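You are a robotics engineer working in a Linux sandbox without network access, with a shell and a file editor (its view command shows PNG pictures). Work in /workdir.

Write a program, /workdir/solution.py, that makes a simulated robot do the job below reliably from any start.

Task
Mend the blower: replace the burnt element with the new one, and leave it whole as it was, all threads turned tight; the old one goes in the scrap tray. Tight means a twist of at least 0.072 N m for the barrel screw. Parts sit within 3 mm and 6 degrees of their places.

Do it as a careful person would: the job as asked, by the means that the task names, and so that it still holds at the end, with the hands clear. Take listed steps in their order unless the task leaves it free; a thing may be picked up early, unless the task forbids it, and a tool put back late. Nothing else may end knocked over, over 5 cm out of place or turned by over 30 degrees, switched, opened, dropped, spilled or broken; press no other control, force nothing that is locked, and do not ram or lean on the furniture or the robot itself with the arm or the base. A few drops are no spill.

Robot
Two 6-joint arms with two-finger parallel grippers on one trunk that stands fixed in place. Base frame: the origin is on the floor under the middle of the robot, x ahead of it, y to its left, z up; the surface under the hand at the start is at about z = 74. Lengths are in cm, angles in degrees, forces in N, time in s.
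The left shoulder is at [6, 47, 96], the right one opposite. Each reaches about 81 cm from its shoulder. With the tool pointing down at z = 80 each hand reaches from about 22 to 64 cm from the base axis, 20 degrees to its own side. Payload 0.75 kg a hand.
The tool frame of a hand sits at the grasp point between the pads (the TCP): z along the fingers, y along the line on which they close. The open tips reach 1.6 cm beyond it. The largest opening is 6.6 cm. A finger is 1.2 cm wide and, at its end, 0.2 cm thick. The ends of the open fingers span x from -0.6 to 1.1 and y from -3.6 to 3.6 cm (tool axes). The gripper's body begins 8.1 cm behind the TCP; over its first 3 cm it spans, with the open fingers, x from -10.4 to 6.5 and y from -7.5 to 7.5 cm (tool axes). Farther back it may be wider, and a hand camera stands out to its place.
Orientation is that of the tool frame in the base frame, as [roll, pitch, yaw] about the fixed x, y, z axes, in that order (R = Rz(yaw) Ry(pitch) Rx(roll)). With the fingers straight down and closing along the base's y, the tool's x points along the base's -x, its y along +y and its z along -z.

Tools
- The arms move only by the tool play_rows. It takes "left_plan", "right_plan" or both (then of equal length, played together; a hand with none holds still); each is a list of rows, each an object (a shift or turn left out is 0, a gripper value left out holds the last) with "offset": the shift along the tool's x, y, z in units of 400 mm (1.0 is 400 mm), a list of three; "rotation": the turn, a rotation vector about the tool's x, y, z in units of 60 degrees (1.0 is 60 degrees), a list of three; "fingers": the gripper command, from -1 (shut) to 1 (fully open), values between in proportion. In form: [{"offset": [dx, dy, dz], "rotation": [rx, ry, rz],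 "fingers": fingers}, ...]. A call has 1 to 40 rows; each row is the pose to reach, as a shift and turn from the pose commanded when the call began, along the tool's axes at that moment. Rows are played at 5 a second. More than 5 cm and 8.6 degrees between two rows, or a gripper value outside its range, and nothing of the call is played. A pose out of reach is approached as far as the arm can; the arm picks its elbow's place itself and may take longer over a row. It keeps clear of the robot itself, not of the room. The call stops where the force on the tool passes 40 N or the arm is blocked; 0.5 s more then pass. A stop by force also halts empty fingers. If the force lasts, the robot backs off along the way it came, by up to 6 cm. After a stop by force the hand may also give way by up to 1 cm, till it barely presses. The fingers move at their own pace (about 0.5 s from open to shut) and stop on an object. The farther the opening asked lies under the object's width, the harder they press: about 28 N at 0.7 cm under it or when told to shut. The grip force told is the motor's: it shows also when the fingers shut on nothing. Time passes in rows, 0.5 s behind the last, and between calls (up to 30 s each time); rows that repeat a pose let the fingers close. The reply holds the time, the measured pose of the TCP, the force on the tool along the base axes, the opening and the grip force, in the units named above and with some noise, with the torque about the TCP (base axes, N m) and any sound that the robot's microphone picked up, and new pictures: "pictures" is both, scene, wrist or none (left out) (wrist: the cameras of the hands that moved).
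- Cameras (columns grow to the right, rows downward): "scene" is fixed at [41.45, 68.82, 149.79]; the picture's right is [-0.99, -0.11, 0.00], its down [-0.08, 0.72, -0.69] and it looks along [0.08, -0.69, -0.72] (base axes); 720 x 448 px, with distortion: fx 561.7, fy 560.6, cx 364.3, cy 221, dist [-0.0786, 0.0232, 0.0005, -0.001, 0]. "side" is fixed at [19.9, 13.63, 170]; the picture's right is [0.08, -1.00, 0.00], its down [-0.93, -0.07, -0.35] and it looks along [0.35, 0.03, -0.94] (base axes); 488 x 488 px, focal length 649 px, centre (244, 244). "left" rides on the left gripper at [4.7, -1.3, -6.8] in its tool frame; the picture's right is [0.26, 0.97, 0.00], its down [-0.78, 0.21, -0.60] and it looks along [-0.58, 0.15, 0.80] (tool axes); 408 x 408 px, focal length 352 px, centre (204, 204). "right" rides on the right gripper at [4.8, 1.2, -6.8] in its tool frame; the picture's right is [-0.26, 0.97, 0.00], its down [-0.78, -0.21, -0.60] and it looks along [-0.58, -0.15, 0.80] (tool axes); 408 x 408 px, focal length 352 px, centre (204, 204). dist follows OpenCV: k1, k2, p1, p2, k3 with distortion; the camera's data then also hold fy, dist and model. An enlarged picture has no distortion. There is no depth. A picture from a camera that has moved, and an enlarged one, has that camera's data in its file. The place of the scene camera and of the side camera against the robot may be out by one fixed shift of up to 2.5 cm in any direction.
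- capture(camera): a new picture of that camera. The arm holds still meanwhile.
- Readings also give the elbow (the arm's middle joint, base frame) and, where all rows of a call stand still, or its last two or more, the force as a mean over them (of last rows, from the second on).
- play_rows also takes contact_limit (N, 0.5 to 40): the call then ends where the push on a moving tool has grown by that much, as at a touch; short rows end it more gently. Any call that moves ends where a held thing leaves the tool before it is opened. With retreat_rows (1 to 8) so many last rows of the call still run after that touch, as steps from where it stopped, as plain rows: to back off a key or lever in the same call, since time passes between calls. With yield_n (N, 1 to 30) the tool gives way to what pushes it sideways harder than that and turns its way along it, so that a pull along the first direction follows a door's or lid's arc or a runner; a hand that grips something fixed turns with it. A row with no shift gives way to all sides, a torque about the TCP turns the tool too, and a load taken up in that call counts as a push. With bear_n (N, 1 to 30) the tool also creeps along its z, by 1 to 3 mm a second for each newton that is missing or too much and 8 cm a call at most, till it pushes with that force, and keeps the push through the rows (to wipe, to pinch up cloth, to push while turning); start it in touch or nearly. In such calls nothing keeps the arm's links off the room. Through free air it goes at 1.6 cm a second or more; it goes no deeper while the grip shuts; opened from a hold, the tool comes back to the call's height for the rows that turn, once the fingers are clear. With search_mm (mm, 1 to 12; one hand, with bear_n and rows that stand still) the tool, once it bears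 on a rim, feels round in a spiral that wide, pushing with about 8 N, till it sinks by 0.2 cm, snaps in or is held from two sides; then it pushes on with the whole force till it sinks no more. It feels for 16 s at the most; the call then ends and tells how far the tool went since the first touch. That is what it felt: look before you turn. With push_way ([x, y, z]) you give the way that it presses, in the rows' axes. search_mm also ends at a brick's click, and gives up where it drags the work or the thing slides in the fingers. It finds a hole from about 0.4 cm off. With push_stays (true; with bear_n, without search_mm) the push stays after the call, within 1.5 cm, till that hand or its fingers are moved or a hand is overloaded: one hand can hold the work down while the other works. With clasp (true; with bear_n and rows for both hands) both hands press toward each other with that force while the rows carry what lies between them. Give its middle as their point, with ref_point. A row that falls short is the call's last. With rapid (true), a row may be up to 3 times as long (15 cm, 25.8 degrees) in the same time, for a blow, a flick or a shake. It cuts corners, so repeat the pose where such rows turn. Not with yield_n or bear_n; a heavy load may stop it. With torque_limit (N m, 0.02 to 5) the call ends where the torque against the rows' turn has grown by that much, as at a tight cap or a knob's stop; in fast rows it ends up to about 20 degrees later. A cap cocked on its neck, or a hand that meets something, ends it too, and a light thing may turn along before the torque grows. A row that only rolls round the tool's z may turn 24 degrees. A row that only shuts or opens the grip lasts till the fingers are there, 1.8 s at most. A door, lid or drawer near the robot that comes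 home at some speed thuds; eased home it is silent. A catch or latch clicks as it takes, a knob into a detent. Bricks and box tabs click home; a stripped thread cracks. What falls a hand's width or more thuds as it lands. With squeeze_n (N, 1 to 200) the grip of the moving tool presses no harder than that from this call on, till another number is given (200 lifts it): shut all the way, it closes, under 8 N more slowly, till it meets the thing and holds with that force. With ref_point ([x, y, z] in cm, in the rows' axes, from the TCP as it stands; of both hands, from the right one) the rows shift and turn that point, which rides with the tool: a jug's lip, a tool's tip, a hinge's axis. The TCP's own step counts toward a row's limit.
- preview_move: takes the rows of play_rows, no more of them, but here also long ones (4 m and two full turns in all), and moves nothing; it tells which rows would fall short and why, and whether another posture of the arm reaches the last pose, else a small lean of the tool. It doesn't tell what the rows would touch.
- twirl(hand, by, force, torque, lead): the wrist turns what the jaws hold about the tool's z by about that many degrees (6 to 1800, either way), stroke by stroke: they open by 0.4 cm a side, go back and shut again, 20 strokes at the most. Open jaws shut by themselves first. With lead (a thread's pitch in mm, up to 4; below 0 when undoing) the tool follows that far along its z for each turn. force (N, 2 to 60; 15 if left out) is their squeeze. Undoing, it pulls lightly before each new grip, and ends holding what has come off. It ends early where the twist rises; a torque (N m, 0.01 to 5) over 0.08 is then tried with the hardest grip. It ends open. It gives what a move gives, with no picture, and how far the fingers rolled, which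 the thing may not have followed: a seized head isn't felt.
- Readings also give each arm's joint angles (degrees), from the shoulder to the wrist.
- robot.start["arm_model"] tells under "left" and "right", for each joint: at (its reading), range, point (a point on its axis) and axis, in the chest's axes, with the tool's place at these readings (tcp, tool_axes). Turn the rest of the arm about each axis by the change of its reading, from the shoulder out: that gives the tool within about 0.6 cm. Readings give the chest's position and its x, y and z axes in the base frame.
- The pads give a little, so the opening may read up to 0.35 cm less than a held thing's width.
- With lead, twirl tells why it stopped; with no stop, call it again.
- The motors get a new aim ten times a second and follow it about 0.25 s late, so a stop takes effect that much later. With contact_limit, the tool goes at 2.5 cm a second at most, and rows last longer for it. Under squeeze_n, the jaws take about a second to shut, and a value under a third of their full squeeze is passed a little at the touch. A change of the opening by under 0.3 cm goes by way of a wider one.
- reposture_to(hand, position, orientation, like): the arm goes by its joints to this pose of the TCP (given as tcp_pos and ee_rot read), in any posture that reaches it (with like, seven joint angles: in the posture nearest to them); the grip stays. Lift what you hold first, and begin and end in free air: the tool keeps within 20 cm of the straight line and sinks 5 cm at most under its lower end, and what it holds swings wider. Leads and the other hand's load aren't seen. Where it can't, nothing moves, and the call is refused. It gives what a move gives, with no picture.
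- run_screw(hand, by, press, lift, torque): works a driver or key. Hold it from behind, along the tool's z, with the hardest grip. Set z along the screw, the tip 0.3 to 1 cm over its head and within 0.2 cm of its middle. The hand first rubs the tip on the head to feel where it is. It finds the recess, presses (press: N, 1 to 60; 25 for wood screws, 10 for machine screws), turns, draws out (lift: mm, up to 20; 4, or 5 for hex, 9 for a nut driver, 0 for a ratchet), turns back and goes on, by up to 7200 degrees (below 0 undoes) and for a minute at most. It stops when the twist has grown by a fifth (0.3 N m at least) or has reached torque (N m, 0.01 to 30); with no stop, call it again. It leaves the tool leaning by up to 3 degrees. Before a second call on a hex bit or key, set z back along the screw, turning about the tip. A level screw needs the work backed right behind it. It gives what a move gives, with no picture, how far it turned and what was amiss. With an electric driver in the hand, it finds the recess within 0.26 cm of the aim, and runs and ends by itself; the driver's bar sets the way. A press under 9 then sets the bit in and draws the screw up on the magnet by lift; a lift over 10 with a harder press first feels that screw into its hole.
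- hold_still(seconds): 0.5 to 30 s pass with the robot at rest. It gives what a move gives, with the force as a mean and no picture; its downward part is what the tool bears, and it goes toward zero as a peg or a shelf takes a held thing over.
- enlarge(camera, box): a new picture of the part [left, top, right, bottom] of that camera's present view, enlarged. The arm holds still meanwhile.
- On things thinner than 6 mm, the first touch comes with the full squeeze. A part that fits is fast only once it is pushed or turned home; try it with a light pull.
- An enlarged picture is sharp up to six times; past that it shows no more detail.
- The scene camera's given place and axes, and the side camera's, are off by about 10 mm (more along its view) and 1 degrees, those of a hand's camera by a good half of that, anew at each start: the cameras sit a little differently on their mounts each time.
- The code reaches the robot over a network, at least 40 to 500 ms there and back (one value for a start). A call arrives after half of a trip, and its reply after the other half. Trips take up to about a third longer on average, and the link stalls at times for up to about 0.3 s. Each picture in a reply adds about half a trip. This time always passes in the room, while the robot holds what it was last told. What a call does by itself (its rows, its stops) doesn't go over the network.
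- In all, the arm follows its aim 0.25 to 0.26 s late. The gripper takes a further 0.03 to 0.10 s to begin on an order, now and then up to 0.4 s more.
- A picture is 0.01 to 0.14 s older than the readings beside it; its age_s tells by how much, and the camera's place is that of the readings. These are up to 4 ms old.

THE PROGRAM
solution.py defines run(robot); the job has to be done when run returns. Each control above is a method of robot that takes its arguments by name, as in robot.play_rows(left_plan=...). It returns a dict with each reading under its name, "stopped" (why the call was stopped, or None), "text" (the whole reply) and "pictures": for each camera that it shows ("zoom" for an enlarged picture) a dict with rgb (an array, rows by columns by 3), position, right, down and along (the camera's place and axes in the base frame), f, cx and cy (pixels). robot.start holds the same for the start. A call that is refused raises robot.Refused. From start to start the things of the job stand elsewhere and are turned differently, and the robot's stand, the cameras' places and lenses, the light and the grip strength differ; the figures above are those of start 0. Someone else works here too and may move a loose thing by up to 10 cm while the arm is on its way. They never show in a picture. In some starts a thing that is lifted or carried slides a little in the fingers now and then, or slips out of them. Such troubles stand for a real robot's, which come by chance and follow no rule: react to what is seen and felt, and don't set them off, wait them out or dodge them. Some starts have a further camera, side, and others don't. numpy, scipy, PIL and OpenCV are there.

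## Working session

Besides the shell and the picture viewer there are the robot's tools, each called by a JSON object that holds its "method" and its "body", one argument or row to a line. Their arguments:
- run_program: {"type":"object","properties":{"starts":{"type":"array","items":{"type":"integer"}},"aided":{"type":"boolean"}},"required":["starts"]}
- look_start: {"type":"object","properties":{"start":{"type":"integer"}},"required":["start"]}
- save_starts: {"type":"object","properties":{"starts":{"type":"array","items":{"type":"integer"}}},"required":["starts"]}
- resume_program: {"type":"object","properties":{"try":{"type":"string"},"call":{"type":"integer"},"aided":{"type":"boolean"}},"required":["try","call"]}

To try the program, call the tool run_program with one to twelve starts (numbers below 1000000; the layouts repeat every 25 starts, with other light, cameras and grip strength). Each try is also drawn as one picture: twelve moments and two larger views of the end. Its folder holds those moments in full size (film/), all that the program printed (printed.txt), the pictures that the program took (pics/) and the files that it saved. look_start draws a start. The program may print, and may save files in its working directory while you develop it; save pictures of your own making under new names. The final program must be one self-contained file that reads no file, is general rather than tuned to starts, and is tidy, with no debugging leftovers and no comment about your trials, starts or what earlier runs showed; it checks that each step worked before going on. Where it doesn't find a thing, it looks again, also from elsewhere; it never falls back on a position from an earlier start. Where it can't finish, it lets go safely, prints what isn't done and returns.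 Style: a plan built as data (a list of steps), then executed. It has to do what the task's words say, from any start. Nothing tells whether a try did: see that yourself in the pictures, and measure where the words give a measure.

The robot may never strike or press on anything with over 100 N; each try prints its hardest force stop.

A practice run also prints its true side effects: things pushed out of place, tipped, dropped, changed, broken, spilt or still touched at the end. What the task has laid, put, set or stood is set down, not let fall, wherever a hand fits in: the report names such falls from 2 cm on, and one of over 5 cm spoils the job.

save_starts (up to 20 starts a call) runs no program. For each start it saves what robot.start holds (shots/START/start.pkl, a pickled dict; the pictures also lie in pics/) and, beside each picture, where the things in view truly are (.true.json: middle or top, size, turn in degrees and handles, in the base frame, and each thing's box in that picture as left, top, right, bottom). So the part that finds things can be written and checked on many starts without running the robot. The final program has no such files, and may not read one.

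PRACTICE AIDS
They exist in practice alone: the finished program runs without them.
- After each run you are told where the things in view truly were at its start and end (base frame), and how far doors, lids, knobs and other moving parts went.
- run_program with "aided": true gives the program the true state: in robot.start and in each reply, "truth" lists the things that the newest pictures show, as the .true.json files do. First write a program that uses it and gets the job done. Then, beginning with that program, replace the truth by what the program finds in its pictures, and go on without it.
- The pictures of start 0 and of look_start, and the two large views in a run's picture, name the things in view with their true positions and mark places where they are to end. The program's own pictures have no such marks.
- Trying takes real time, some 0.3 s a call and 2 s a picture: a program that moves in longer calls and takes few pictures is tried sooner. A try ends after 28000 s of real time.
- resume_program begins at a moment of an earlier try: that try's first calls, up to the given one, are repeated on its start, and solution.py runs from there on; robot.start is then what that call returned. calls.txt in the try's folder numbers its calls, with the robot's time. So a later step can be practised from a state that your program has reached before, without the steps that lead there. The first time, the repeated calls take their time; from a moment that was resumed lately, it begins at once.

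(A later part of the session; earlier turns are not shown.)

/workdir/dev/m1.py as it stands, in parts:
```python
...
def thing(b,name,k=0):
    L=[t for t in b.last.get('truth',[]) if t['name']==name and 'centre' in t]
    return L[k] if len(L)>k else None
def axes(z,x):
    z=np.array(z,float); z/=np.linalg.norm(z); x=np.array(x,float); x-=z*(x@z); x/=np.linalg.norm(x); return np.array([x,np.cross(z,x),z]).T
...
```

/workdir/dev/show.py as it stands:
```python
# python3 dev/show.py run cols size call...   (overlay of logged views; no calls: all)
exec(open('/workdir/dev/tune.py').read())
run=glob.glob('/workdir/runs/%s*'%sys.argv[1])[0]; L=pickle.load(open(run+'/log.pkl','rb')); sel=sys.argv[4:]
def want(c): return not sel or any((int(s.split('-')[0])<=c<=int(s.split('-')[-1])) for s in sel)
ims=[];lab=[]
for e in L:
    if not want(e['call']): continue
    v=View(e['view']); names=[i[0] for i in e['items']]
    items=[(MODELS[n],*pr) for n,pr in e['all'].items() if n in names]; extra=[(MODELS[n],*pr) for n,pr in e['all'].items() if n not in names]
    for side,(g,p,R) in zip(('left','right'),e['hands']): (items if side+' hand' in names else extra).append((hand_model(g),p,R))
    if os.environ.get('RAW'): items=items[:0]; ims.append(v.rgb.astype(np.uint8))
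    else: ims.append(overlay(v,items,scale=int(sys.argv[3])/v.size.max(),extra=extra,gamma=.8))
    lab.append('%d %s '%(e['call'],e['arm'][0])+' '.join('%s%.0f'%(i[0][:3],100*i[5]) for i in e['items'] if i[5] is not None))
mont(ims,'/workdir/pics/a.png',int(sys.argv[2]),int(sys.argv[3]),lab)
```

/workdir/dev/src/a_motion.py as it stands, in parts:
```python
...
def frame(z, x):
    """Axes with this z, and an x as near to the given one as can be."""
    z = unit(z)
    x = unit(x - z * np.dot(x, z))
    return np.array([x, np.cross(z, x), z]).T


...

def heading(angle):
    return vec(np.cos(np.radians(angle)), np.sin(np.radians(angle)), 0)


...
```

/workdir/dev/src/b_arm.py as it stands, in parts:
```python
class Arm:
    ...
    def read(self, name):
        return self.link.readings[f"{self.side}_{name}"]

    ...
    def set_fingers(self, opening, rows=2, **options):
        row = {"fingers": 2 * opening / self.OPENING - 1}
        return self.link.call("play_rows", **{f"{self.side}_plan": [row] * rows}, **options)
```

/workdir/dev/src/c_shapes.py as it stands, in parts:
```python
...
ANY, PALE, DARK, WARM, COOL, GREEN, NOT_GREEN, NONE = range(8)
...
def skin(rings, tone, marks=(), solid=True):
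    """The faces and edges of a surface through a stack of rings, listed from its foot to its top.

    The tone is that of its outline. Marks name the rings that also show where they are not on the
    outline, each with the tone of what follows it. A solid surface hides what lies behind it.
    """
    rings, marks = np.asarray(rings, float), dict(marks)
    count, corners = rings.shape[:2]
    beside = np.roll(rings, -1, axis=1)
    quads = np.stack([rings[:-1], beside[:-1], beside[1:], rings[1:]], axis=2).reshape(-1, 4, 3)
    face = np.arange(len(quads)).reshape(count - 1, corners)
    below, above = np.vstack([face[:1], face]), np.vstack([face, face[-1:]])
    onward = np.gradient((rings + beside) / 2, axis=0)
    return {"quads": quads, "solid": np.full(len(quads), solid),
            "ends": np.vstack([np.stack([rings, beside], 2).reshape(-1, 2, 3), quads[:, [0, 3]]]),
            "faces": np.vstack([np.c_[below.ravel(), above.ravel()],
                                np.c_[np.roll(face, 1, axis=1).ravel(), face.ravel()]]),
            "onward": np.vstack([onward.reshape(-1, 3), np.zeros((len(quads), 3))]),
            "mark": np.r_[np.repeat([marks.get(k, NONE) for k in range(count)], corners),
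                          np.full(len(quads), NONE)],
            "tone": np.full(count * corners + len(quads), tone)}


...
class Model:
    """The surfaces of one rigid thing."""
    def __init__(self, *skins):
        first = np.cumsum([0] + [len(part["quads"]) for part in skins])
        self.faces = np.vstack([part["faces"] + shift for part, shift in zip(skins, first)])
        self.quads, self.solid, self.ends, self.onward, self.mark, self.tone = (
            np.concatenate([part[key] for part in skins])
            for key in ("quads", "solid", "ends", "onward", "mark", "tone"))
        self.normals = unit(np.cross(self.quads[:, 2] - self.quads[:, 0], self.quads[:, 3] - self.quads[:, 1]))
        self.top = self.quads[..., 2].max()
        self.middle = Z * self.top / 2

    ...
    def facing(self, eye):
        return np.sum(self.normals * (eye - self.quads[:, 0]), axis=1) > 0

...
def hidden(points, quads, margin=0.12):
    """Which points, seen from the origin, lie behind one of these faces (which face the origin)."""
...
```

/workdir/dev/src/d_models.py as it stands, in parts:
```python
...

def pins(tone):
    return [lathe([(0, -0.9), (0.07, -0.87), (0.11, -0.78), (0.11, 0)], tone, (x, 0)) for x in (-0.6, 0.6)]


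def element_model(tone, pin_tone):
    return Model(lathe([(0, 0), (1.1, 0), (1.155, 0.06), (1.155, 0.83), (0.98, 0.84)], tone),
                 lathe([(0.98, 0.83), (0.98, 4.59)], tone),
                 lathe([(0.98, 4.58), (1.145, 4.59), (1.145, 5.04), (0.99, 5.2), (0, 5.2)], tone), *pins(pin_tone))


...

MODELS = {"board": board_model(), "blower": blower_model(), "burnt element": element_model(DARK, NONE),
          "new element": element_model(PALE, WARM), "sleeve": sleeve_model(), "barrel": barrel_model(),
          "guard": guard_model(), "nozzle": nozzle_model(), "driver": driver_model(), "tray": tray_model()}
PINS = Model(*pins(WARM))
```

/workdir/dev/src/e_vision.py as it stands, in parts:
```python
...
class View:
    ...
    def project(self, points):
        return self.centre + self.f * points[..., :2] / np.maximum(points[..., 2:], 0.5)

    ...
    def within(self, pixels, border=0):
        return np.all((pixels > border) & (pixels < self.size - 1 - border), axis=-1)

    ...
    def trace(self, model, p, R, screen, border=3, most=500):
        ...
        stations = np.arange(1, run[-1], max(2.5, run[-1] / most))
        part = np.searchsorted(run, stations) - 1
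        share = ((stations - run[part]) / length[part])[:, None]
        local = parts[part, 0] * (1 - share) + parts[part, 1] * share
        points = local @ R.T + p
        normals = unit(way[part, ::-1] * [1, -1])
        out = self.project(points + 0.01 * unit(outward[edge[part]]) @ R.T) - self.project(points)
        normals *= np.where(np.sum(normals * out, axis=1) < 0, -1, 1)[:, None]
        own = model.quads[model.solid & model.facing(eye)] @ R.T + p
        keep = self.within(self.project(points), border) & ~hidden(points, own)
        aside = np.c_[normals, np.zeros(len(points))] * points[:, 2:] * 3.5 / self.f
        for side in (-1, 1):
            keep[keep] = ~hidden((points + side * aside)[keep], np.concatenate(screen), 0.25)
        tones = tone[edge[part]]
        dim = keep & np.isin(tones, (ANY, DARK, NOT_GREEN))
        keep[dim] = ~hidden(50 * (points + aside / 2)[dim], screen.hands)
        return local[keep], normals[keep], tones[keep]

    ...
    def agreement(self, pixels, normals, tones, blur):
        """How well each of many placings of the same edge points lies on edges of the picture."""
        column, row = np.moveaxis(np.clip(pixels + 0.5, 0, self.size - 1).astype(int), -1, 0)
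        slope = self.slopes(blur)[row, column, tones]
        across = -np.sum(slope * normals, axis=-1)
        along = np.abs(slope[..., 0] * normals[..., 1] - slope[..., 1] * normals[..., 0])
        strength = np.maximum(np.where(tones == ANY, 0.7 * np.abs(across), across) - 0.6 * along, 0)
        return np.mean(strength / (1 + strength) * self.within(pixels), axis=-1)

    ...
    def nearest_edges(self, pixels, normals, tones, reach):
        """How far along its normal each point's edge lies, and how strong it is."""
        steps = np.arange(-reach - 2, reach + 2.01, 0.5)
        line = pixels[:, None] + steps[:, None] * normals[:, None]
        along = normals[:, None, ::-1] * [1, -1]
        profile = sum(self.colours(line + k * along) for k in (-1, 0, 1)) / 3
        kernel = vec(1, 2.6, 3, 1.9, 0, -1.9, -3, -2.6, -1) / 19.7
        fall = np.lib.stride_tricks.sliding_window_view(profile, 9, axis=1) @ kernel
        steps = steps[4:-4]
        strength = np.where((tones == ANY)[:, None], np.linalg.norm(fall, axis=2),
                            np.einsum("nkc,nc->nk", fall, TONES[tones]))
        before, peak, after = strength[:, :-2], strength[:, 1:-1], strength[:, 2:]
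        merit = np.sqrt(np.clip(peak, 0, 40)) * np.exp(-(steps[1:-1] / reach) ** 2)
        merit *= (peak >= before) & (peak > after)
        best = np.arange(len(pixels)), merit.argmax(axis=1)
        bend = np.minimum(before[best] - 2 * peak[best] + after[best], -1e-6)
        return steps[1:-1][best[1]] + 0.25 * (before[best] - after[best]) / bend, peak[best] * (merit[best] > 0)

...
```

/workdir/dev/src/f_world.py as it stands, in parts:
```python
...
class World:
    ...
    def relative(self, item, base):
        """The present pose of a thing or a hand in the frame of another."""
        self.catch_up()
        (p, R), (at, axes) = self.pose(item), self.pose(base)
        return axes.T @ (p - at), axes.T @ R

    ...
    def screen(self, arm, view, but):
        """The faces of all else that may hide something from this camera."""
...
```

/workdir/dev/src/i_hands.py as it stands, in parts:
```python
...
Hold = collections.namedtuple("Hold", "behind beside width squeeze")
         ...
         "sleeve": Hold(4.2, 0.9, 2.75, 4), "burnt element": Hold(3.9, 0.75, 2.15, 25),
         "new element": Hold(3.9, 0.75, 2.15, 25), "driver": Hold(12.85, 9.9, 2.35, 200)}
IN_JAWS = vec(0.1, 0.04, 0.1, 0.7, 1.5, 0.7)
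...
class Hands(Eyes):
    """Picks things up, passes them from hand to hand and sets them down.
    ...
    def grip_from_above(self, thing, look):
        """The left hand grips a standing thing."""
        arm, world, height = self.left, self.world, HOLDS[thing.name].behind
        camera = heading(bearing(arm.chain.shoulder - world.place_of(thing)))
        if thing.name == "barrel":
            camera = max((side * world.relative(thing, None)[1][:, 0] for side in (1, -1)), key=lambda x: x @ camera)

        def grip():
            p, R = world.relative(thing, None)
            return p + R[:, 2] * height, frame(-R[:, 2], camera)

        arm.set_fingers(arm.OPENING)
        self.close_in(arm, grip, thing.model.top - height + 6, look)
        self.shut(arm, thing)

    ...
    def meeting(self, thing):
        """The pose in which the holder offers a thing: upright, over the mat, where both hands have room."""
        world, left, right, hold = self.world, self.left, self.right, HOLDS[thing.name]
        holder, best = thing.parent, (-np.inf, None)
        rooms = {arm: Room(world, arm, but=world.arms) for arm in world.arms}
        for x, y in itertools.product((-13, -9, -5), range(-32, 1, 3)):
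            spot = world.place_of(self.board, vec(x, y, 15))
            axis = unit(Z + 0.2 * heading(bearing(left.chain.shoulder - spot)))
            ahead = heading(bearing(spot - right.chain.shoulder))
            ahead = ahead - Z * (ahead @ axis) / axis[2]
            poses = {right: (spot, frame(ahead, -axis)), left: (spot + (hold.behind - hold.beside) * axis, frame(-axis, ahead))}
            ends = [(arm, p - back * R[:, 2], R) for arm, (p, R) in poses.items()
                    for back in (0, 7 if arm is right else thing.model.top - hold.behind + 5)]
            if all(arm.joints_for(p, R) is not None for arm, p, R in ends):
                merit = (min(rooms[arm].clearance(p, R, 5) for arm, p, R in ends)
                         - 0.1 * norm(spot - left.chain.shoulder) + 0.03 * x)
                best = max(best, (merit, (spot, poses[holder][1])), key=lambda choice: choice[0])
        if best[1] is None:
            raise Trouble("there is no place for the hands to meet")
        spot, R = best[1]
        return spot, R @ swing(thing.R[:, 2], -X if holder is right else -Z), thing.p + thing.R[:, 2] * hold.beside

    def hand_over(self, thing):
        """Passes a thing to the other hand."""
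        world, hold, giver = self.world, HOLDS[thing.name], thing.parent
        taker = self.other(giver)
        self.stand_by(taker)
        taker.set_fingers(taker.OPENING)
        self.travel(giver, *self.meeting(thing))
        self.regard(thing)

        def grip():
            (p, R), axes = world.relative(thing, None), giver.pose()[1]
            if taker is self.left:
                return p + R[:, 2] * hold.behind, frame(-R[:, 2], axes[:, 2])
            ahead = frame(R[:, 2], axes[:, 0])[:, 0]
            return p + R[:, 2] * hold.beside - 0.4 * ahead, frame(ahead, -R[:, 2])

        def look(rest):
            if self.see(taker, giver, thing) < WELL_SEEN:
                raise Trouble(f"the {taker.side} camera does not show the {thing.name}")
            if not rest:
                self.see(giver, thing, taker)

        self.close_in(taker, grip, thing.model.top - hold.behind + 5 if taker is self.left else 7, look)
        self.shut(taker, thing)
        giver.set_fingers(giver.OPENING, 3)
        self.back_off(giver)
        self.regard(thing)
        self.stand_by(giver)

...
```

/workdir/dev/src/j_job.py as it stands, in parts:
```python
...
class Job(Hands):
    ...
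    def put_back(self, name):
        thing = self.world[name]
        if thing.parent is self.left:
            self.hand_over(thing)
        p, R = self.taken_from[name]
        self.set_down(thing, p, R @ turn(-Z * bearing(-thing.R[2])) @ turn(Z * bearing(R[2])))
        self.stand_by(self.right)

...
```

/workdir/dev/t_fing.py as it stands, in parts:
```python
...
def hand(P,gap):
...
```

```bash
cd /workdir; head -c 2600 runs/060_start0/printed.txt; tail -8 runs/060_start0/calls.txt | cut -c1-200; python3 dev/show.py 060 4 380 435-452
```

```text
STEP 3 undo [0] call 139 t 187.0 real 0
   before [0.37 3.1  0.88]   stroke 0 -1 269 [0.12 3.02 0.68] 97.95 tip 0.92 [ 0.09 -0.02 12.9 ] -0.07 [84.4, 84.4]
   before [0.14 3.12 0.68]   stroke 0 -1 270 [0.17 3.13 0.76] 98.02 tip 0.72 [-0.01 -0.04 12.9 ] -0.02 [84.5, 84.4]
   before [0.06 3.09 0.74]   stroke 0 -1 269 [0.08 3.18 0.8 ] 98.07 tip 0.85 [-0.09 -0.03 12.9 ] -0.05 [84.6, 84.4]
   before [0.01 3.11 0.83]   stroke 0 -1 270 [0.1  3.22 0.88] 98.14 tip 0.82 [-0.1  -0.02 12.89] 0.02 [84.6, 84.4]
   before [0.28 3.17 1.13]   stroke 0 -1 269 [0.1  3.2  0.91] 98.16 tip 0.87 [-0.1  -0.01 12.89] -0.01 [84.7, 84.4]
   before [0.03 3.1  0.91]   stroke 0 -1 270 [0.11 3.21 0.97] 98.23 tip 0.92 [-0.09 -0.02 12.89] 0.0 [84.7, 84.4]
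   before [0.08 3.08 1.02]   stroke 0 -1 270 [0.13 3.19 1.05] 98.3 tip 0.87 [-0.1  -0.02 12.88] -0.01 [84.8, 84.4]
   before [0.02 3.1  1.05]   stroke 0 -1 269 [0.12 3.22 1.1 ] 98.35 tip 0.92 [-0.09 -0.01 12.88] 0.02 [84.8, 84.4]
   before [0.05 3.1  1.13]   stroke 0 -1 270 [0.12 3.19 1.17] 98.41 tip 0.92 [-0.08 -0.01 12.88] 0.0 [84.9, 84.4]
   before [0.08 3.04 1.16]   stroke 0 -1 270 [0.16 3.17 1.15] 98.39 tip 0.89 [-0.07 -0.01 12.87] -0.01 [84.9, 84.4]
   before [-0.01  3.03  1.17]   stroke 0 -1 270 [0.13 3.17 1.15] 98.38 tip 0.94 [-0.06 -0.01 12.87] -0.04 [84.9, 84.4]
   before [0.03 3.06 1.14]   stroke 0 -1 270 [0.11 3.12 1.15] 98.39 tip 0.87 [-0.06 -0.01 12.87] 0.01 [84.9, 84.4]
STEP 4 undo [1] call 290 t 365.3 real 225
   before [ 0.09 -3.12  0.78]   stroke 1 -1 270 [ 0.12 -3.    0.72] 97.96 tip 0.91 [-0.08 -0.01 12.88] -0.03 [84.9, 84.4]
   before [ 0.05 -3.13  0.75]   stroke 1 -1 269 [ 0.14 -3.04  0.8 ] 98.01 tip 0.90 [-0.05 -0.02 12.88] 0.01 [84.9, 84.5]
   before [ 0.04 -3.09  0.8 ]   stroke 1 -1 270 [ 0.13 -3.01  0.84] 98.06 tip 0.96 [-0.05 -0.02 12.87] 0.01 [84.9, 84.6]
   before [ 0.06 -3.13  0.88]   stroke 1 -1 269 [ 0.12 -3.06  0.93] 98.14 tip 0.89 [-0.05 -0.02 12.87] -0.01 [84.9, 84.6]
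   before [ 0.05 -3.13  0.93]   stroke 1 -1 269 [ 0.13 -3.05  0.97] 98.19 tip 0.87 [-0.06 -0.01 12.87] -0.01 [84.9, 84.7]
   before [ 0.07 -3.12  0.96]   stroke 1 -1 270 [ 0.12 -3.02  1.04] 98.26 tip 0.93 [-0.05 -0.01 12.87] -0.01 [84.9, 84.7]
   before [ 0.04 -3.14  1.05]   stroke 1 -1 270 [ 0.1  -3.04  1.11] 98.32 tip 0.93 [-0.05 -0.01 12.87] -0.02 [84.9, 84.8]
   before [ 0.07 -3.17  1.12]   stroke 1 -1 270 [ 0.1  -3.07  1.18] 98.38 tip 0.93 [-0.07 -0.01 12.87] 0.01 [84.9, 84.9]
   before [ 0.03 -3.12  1.2 ]   stroke 1 -1 270 [ 0.14 -3.05  1.22] 98.4 tip 0.93 [-0.06 -0.01 12.86] 0.02 [84.9, 84.9]
   before [-0.03 -3.14  1.18]   stroke445 557.7 s play_rows
446 557.8 s capture
447 558.1 s capture
448 559.2 s play_rows
449 560.0 s play_rows
450 560.8 s play_rows
451 563.0 s play_rows
452 564.1 s play_rows
```

View /workdir/pics/a.png

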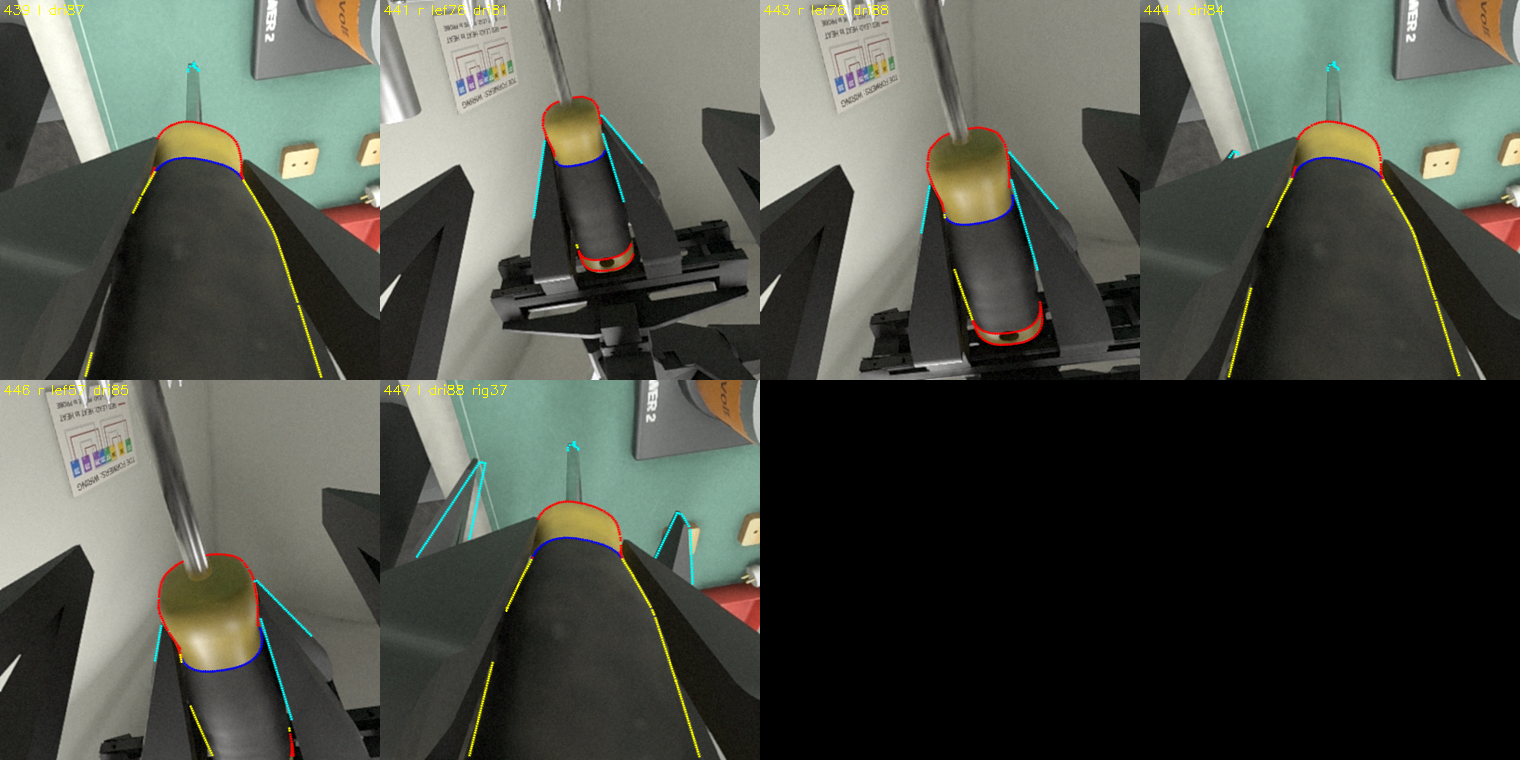

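```bash
cd /workdir; cat >> dev/dbg.py <<'E'
_shut=Hands.shut
def shut(self,arm,thing):
    p,R=self.world.relative(thing,arm); sf=arm.set_fingers; gaps=[]
    arm.set_fingers=lambda *a,**k:(sf(*a,**k),gaps.append(arm.gap))[0]
    try: _shut(self,arm,thing)
    finally:
        del arm.set_fingers
        h=-p@R[:,2]
        if VERB[0]: print('   shut',CALLS[0],arm.side,thing.name,'gap',gaps[:1],'h %.2f'%h,'off',p+R[:,2]*h,'axis',R[:,2])
Hands.shut=shut
E
cat > dev/exp.py <<'E'
def experiment(job):
    try: job.put_back('driver')
    except Trouble as e: print(e)
    job.see(job.right,job.world['driver']); job.right.set_fingers(0,6); print(job.right.gap); job.see(job.right,job.world['driver']); job.see(job.left,job.world['driver'])
E
echo '{"exp":"exp.py","verb":1,"run":"060","step":5,"end":7,"set":{"WELL_SEEN":0.35}}' > dev/cfg.json
```

```text
(no output)
```

{"method": "resume_program", "body": {
  "try": "060_start0",
  "call": 434,
  "aided": true
}}

```text
start 0: the program ran to its end; ended at 570 s after 26 calls; force stops 0; side effects: bl driver is still touched; picture: runs/061_start0/film.png
truly, at the start (base frame, cm): steel barrel middle [45.5, 24.0, 88.1], turned -90.0 degrees; heat guard middle [45.5, 24.0, 87.3], turned -90.0 degrees; new element middle [54.9, 2.4, 76.1], turned -71.0 degrees; nozzle middle [45.5, 24.0, 93.5], turned -90.0 degrees; scrap tray top [51.0, -6.0, 75.3], turned -90.0 degrees; cross screwdriver middle [34.0, 0.0, 76.4], turned 90.0 degrees; hand blower middle [49.2, 24.0, 79.8], turned -90.0 degrees; blower kit board middle [44.0, 24.0, 74.9], turned -90.0 degrees; scrap tray middle [51.0, -6.0, 76.3], turned -90.0 degrees
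truly, at the end (base frame, cm): ceramic diffuser middle [45.5, 24.0, 90.4], turned -90.0 degrees; steel barrel middle [45.5, 24.0, 88.1], turned -90.0 degrees; new element middle [54.9, 2.4, 76.1], turned -71.0 degrees; barrel screw middle [45.5, 27.1, 84.9], turned 106.0 degrees; barrel screw middle [45.5, 20.9, 84.9], turned -165.0 degrees; scrap tray top [51.0, -6.0, 75.3], turned -90.0 degrees; cross screwdriver middle [32.4, 21.9, 90.3], turned -58.0 degrees; hand blower middle [49.3, 23.9, 79.8], turned -90.0 degrees; blower kit board middle [44.0, 24.0, 74.9], turned -90.0 degrees; scrap tray middle [51.0, -6.0, 76.3], turned -90.0 degrees
   shut 456 right driver gap [0.52] h 9.70 off [ 0.   -0.02  0.4 ] axis [-1.  0.  0.]
the jaws missed the driver
0.52
END call 460 real 39 t 570.1
```

```bash
cd /workdir; python3 - <<'E'
f='dev/src/i_hands.py'; s=open(f).read()
s=s.replace("Hold(12.85, 9.9, 2.35, 200)","Hold(12.85, 10.9, 2.4, 200)")
s=s.replace("""            poses = {right: (spot, frame(ahead, -axis)), left: (spot + (hold.behind - hold.beside) * axis, frame(-axis, ahead))}
""","""            across = along(np.cross(axis, ahead), left.chain.shoulder - spot)
            poses = {right: (spot, frame(ahead, -axis)), left: (spot + (hold.behind - hold.beside) * axis, frame(-axis, across))}
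""")
s=s.replace("""                return p + R[:, 2] * hold.behind, frame(-R[:, 2], axes[:, 2])
            ahead = frame(R[:, 2], axes[:, 0])[:, 0]
""","""                return p + R[:, 2] * hold.behind, frame(-R[:, 2], along(axes[:, 1], taker.chain.shoulder - p))
            ahead = frame(R[:, 2], along(axes[:, 1], p - taker.chain.shoulder))[:, 0]
""")
s=s.replace("""            camera = max((side * world.relative(thing, None)[1][:, 0] for side in (1, -1)), key=lambda x: x @ camera)
""","""            camera = along(world.relative(thing, None)[1][:, 0], camera)
""")
s=s.replace('''"""Passes a thing to the other hand."""''','''"""Passes a thing to the other hand, whose fingers close crosswise to those that hold it."""''')
open(f,'w').write(s)
f='dev/src/a_motion.py'; s=open(f).read()
s=s.replace('''def heading(angle):''','''def along(line, way):
    """That direction of a line which is nearer to the given way."""
    return line if line @ way >= 0 else -line


def heading(angle):''')
open(f,'w').write(s)
f='dev/src/e_vision.py'; s=open(f).read()
s=s.replace("        along = np.abs(slope","        askew = np.abs(slope").replace("- 0.6 * along, 0)","- 0.6 * askew, 0)")
s=s.replace("        along = normals[:, None, ::-1] * [1, -1]","        tangents = normals[:, None, ::-1] * [1, -1]").replace("line + k * along","line + k * tangents")
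open(f,'w').write(s)
E
grep -n "along" dev/src/*.py | cut -c1-140
echo '{"verb":1,"run":"060","step":5,"end":12,"set":{"WELL_SEEN":0.35}}' > dev/cfg.json
```

```text
dev/src/a_motion.py:69:def along(line, way):
dev/src/b_arm.py:87:        """Plays one call along these joint angles. Not free: the tool may lean on something."""
dev/src/d_models.py:5:# The kit's own frame has x along the blower's handle. Each part of the stack has its origin at
dev/src/e_vision.py:37:        """Points along the model's visible edges: in its own frame, with their normals and tones."""
dev/src/e_vision.py:131:        """How far along its normal each point's edge lies, and how strong it is."""
dev/src/f_world.py:42:        return vec(*picture["position"]), orthonormal(np.c_[picture["right"], picture["down"], picture["along"]])
dev/src/i_hands.py:18:    The left hand holds things from behind, along their axis; the right one from the side.
dev/src/i_hands.py:36:        """Draws a hand back along its fingers until it is clear of everything."""
dev/src/i_hands.py:92:            camera = along(world.relative(thing, None)[1][:, 0], camera)
dev/src/i_hands.py:237:            across = along(np.cross(axis, ahead), left.chain.shoulder - spot)
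dev/src/i_hands.py:262:                return p + R[:, 2] * hold.behind, frame(-R[:, 2], along(axes[:, 1], taker.chain.shoulder - p))
dev/src/i_hands.py:263:            ahead = frame(R[:, 2], along(axes[:, 1], p - taker.chain.shoulder))[:, 0]
```

{"method": "resume_program", "body": {
  "try": "060_start0",
  "call": 434,
  "aided": true
}}

```text
start 0: the program crashed; ended at 684 s after 126 calls; force stops 0; side effects: bl burnt is still touched; picture: runs/062_start0/film.png
truly, at the start (base frame, cm): steel barrel middle [45.5, 24.0, 88.1], turned -90.0 degrees; heat guard middle [45.5, 24.0, 87.3], turned -90.0 degrees; new element middle [54.9, 2.4, 76.1], turned -71.0 degrees; nozzle middle [45.5, 24.0, 93.5], turned -90.0 degrees; scrap tray top [51.0, -6.0, 75.3], turned -90.0 degrees; cross screwdriver middle [34.0, 0.0, 76.4], turned 90.0 degrees; hand blower middle [49.2, 24.0, 79.8], turned -90.0 degrees; blower kit board middle [44.0, 24.0, 74.9], turned -90.0 degrees; scrap tray middle [51.0, -6.0, 76.3], turned -90.0 degrees
truly, at the end (base frame, cm): steel barrel middle [34.1, 41.0, 79.3], turned -180.0 degrees; new element middle [54.9, 2.4, 76.1], turned -71.0 degrees; barrel screw middle [37.1, 41.0, 75.7], turned 17.0 degrees; burnt element middle [32.2, 22.3, 90.9], turned -81.0 degrees; scrap tray top [51.0, -6.0, 75.3], turned -90.0 degrees; hand blower middle [49.3, 23.9, 79.8], turned -90.0 degrees; blower kit board middle [44.0, 24.0, 74.9], turned -90.0 degrees; cross screwdriver middle [33.8, 0.0, 76.2], turned 93.0 degrees; scrap tray middle [51.0, -6.0, 76.3], turned -90.0 degrees
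STEP 5 put_back ['driver'] call 434 t 538.4 real 0
   shut 454 right driver gap [2.29] h 10.85 off [ 0.   -0.    0.36] axis [-1. -0.  0.]
   = 476 blower err[ 0.3  -0.51  0.35] tilt 0.2/0 yaw -1/-90.0; driver err[ 0.54 -0.62  0.16] tilt 86.9/79 yaw -91/93.0
STEP 6 take_off ['barrel'] call 476 t 595.4 real 50
   shut 486 left barrel gap [3.22] h 6.06 off [-0.02 -0.04 -0.  ] axis [ 0.  0. -1.]
   = 503 blower err[ 0.49 -0.59  0.33] tilt 0.2/0 yaw -1/-90.0; barrel err[ 0.75 -0.46  0.21] tilt 0.1/0 yaw -91/-180.0
STEP 7 take_off ['sleeve'] call 503 t 624.2 real 83
   shut 513 left sleeve gap [2.76] h 4.04 off [-0.    0.06  0.  ] axis [ 0.  0. -1.]
   = 529 blower err[ 0.51 -0.6   0.33] tilt 0.2/0 yaw -1/-90.0; sleeve err[ 1.05 -0.71  0.27] tilt 0.1/0 yaw -1/-91.0
STEP 8 scrap ['burnt element'] call 529 t 653.1 real 111
   shut 540 left burnt element gap [2.16] h 3.83 off [-0.01  0.02 -0.  ] axis [ 0. -0. -1.]
      ~ call 541 ['heard: pop']
END call 560 real 142 t 684.2
Traceback (most recent call last):
  File "<string>", line 15, in run
  File "/workdir/dev/src/j_job.py", line 79, in scrap
    self.hand_over(thing)
    ~~~~~~~~~~~~~~^^^^^^^
  File "/workdir/dev/src/i_hands.py", line 272, in hand_over
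    self.close_in(taker, grip, thing.model.top - hold.behind + 5 if taker is self.left else 7, look)
    ~~~~~~~~~~~~~^^^^^^^^^^^^^^^^^^^^^^^^^^^^^^^^^^^^^^^^^^^^^^^^^^^^^^^^^^^^^^^^^^^^^^^^^^^^^^^^^^^
  File "/workdir/dev/src/i_hands.py", line 53, in close_in
    look(None)
    ~~~~^^^^^^
  File "/workdir/dev/src/i_hands.py", line 268, in look
    raise Trouble(f"the {taker.side} camera does not show the {thing.name}")
<run_path>.Trouble: the right camera does not show the burnt element
```

```bash
cd /workdir; python3 dev/show.py 062 6 300 455-560; python3 -c "
from PIL import Image; print(Image.open('/workdir/pics/a.png').size)"
```

```text
(1800, 1500)
```

View /workdir/pics/a.png

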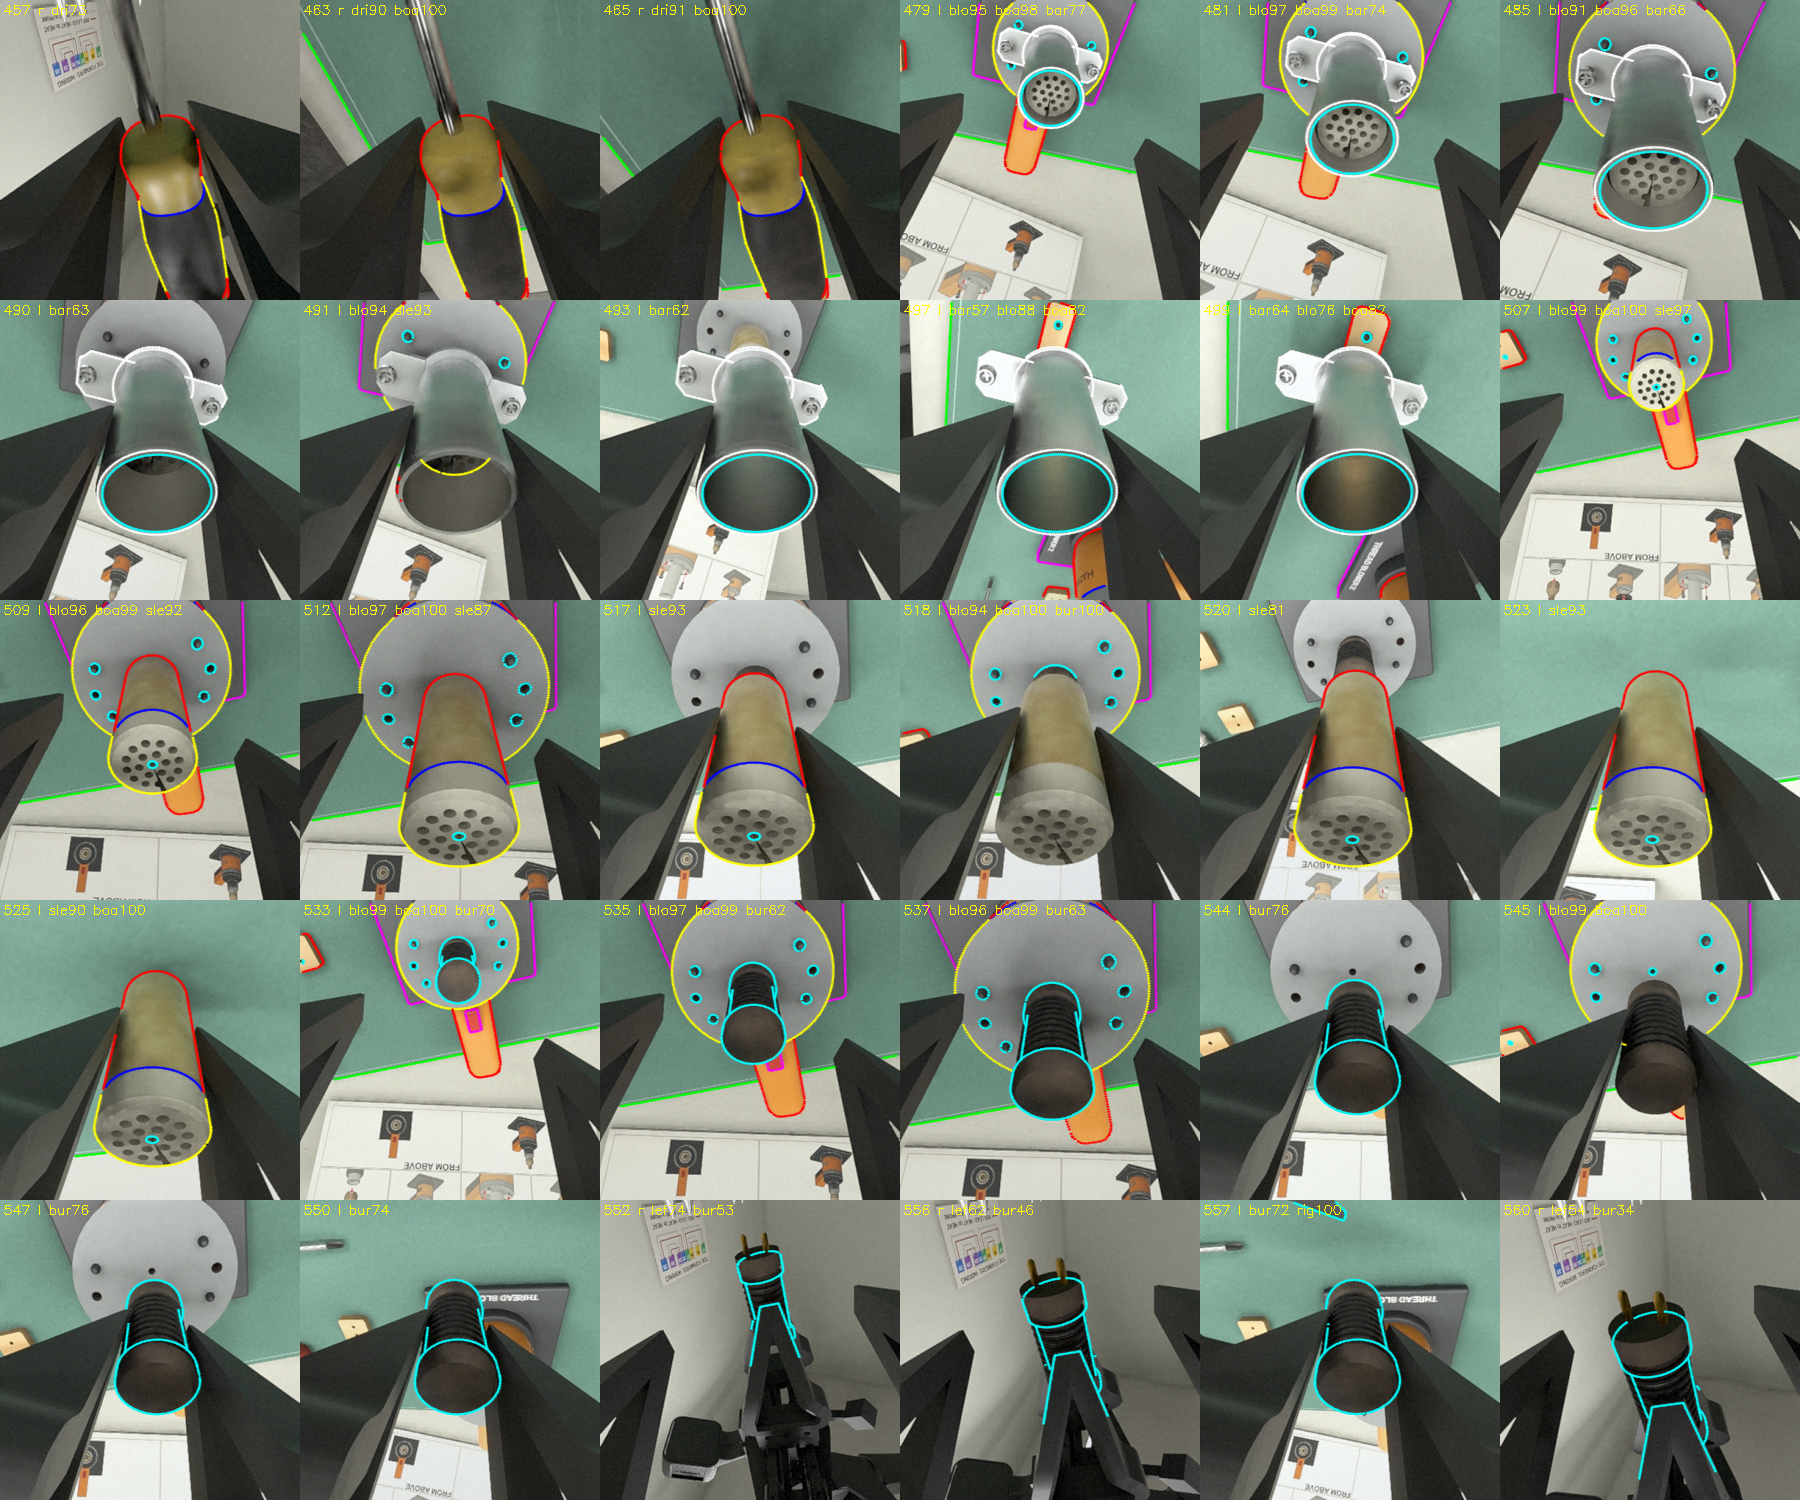

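```bash
cd /workdir; python3 - <<'E'
f='dev/src/c_shapes.py'; s=open(f).read()
s=s.replace('''"solid": np.full(len(quads), solid),''','''"solid": np.full(len(quads), solid), "dark": np.full(len(quads), tone == DARK),''')
s=s.replace('''        self.quads, self.solid, self.ends, self.onward, self.mark, self.tone = (''','''        self.quads, self.solid, self.dark, self.ends, self.onward, self.mark, self.tone = (''')
s=s.replace('''for key in ("quads", "solid", "ends"''','''for key in ("quads", "solid", "dark", "ends"''')
open(f,'w').write(s)
f='dev/src/e_vision.py'; s=open(f).read()
s=s.replace('''        own = model.quads[model.solid & model.facing(eye)] @ R.T + p
        keep = self.within(self.project(points), border) & ~hidden(points, own)
''','''        front = model.solid & model.facing(eye)
        own = model.quads[front] @ R.T + p
        keep = self.within(self.project(points), border) & ~hidden(points, own)
''')
s=s.replace('''(points + aside / 2)[dim], screen.hands)''','''(points + aside / 2)[dim], np.concatenate([screen.hands, own[model.dark[front]]]))''')
open(f,'w').write(s)
f='dev/src/d_models.py'; s=open(f).read()
s=s.replace("def element_model(tone, pin_tone):","def element_model(tone):").replace("*pins(pin_tone))","*pins())").replace("def pins(tone):","def pins():")
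s=s.replace("(0.11, 0)], tone, (x, 0))","(0.11, 0)], WARM, (x, 0))").replace("element_model(DARK, NONE)","element_model(DARK)").replace("element_model(PALE, WARM)","element_model(PALE)").replace("Model(*pins(WARM))","Model(*pins())")
open(f,'w').write(s)
E
python3 dev/refit.py 062 "burnt element" 5 300 533-560; cp pics/a.png pics/b.png; python3 dev/refit.py 062 barrel 4 420 479-499
```

```text
533 0.87 102 [ 0.01 -0.   -0.03] [0.   0.02 0.  ]
535 0.77 151 [ 0.01 -0.   -0.02] [0.03 0.17 0.04]
537 0.76 202 [-0.01  0.    0.  ] [0.09 0.37 0.01]
544 0.78 145 [ 0.01 -0.   -0.06] [ 0.31  0.8  -0.04]
547 0.78 145 [ 0.01 -0.   -0.06] [ 0.29  0.79 -0.01]
550 0.74 145 [ 0.01 -0.   -0.05] [ 0.25  0.59 -0.02]
552 0.65 147 [ 0.06  0.04 -0.34] [-0.62 -0.31 -0.17]
556 0.58 175 [ 0.1   0.09 -0.28] [-0.68 -0.5  -0.05]
557 0.71 144 [ 0.01  0.   -0.03] [ 0.27  0.65 -0.03]
560 0.59 195 [ 0.04  0.04 -0.37] [-0.03  0.33 -0.1 ]
479 0.77 380 [ 0.01  0.   -0.02] [0.01 0.05 0.22]
481 0.74 398 [ 0.    0.01 -0.01] [0.04 0.02 0.16]
485 0.66 399 [-0.  0.  0.] [-0.01  0.05  0.19]
490 0.63 377 [-0. -0.  0.] [-0.01 -0.01 -0.01]
493 0.63 374 [-0. -0.  0.] [-0.01 -0.01 -0.02]
497 0.57 373 [-0.  0.  0.] [ 0. -0.  0.]
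499 0.64 373 [-0. -0.  0.] [-0.   -0.01 -0.  ]
```

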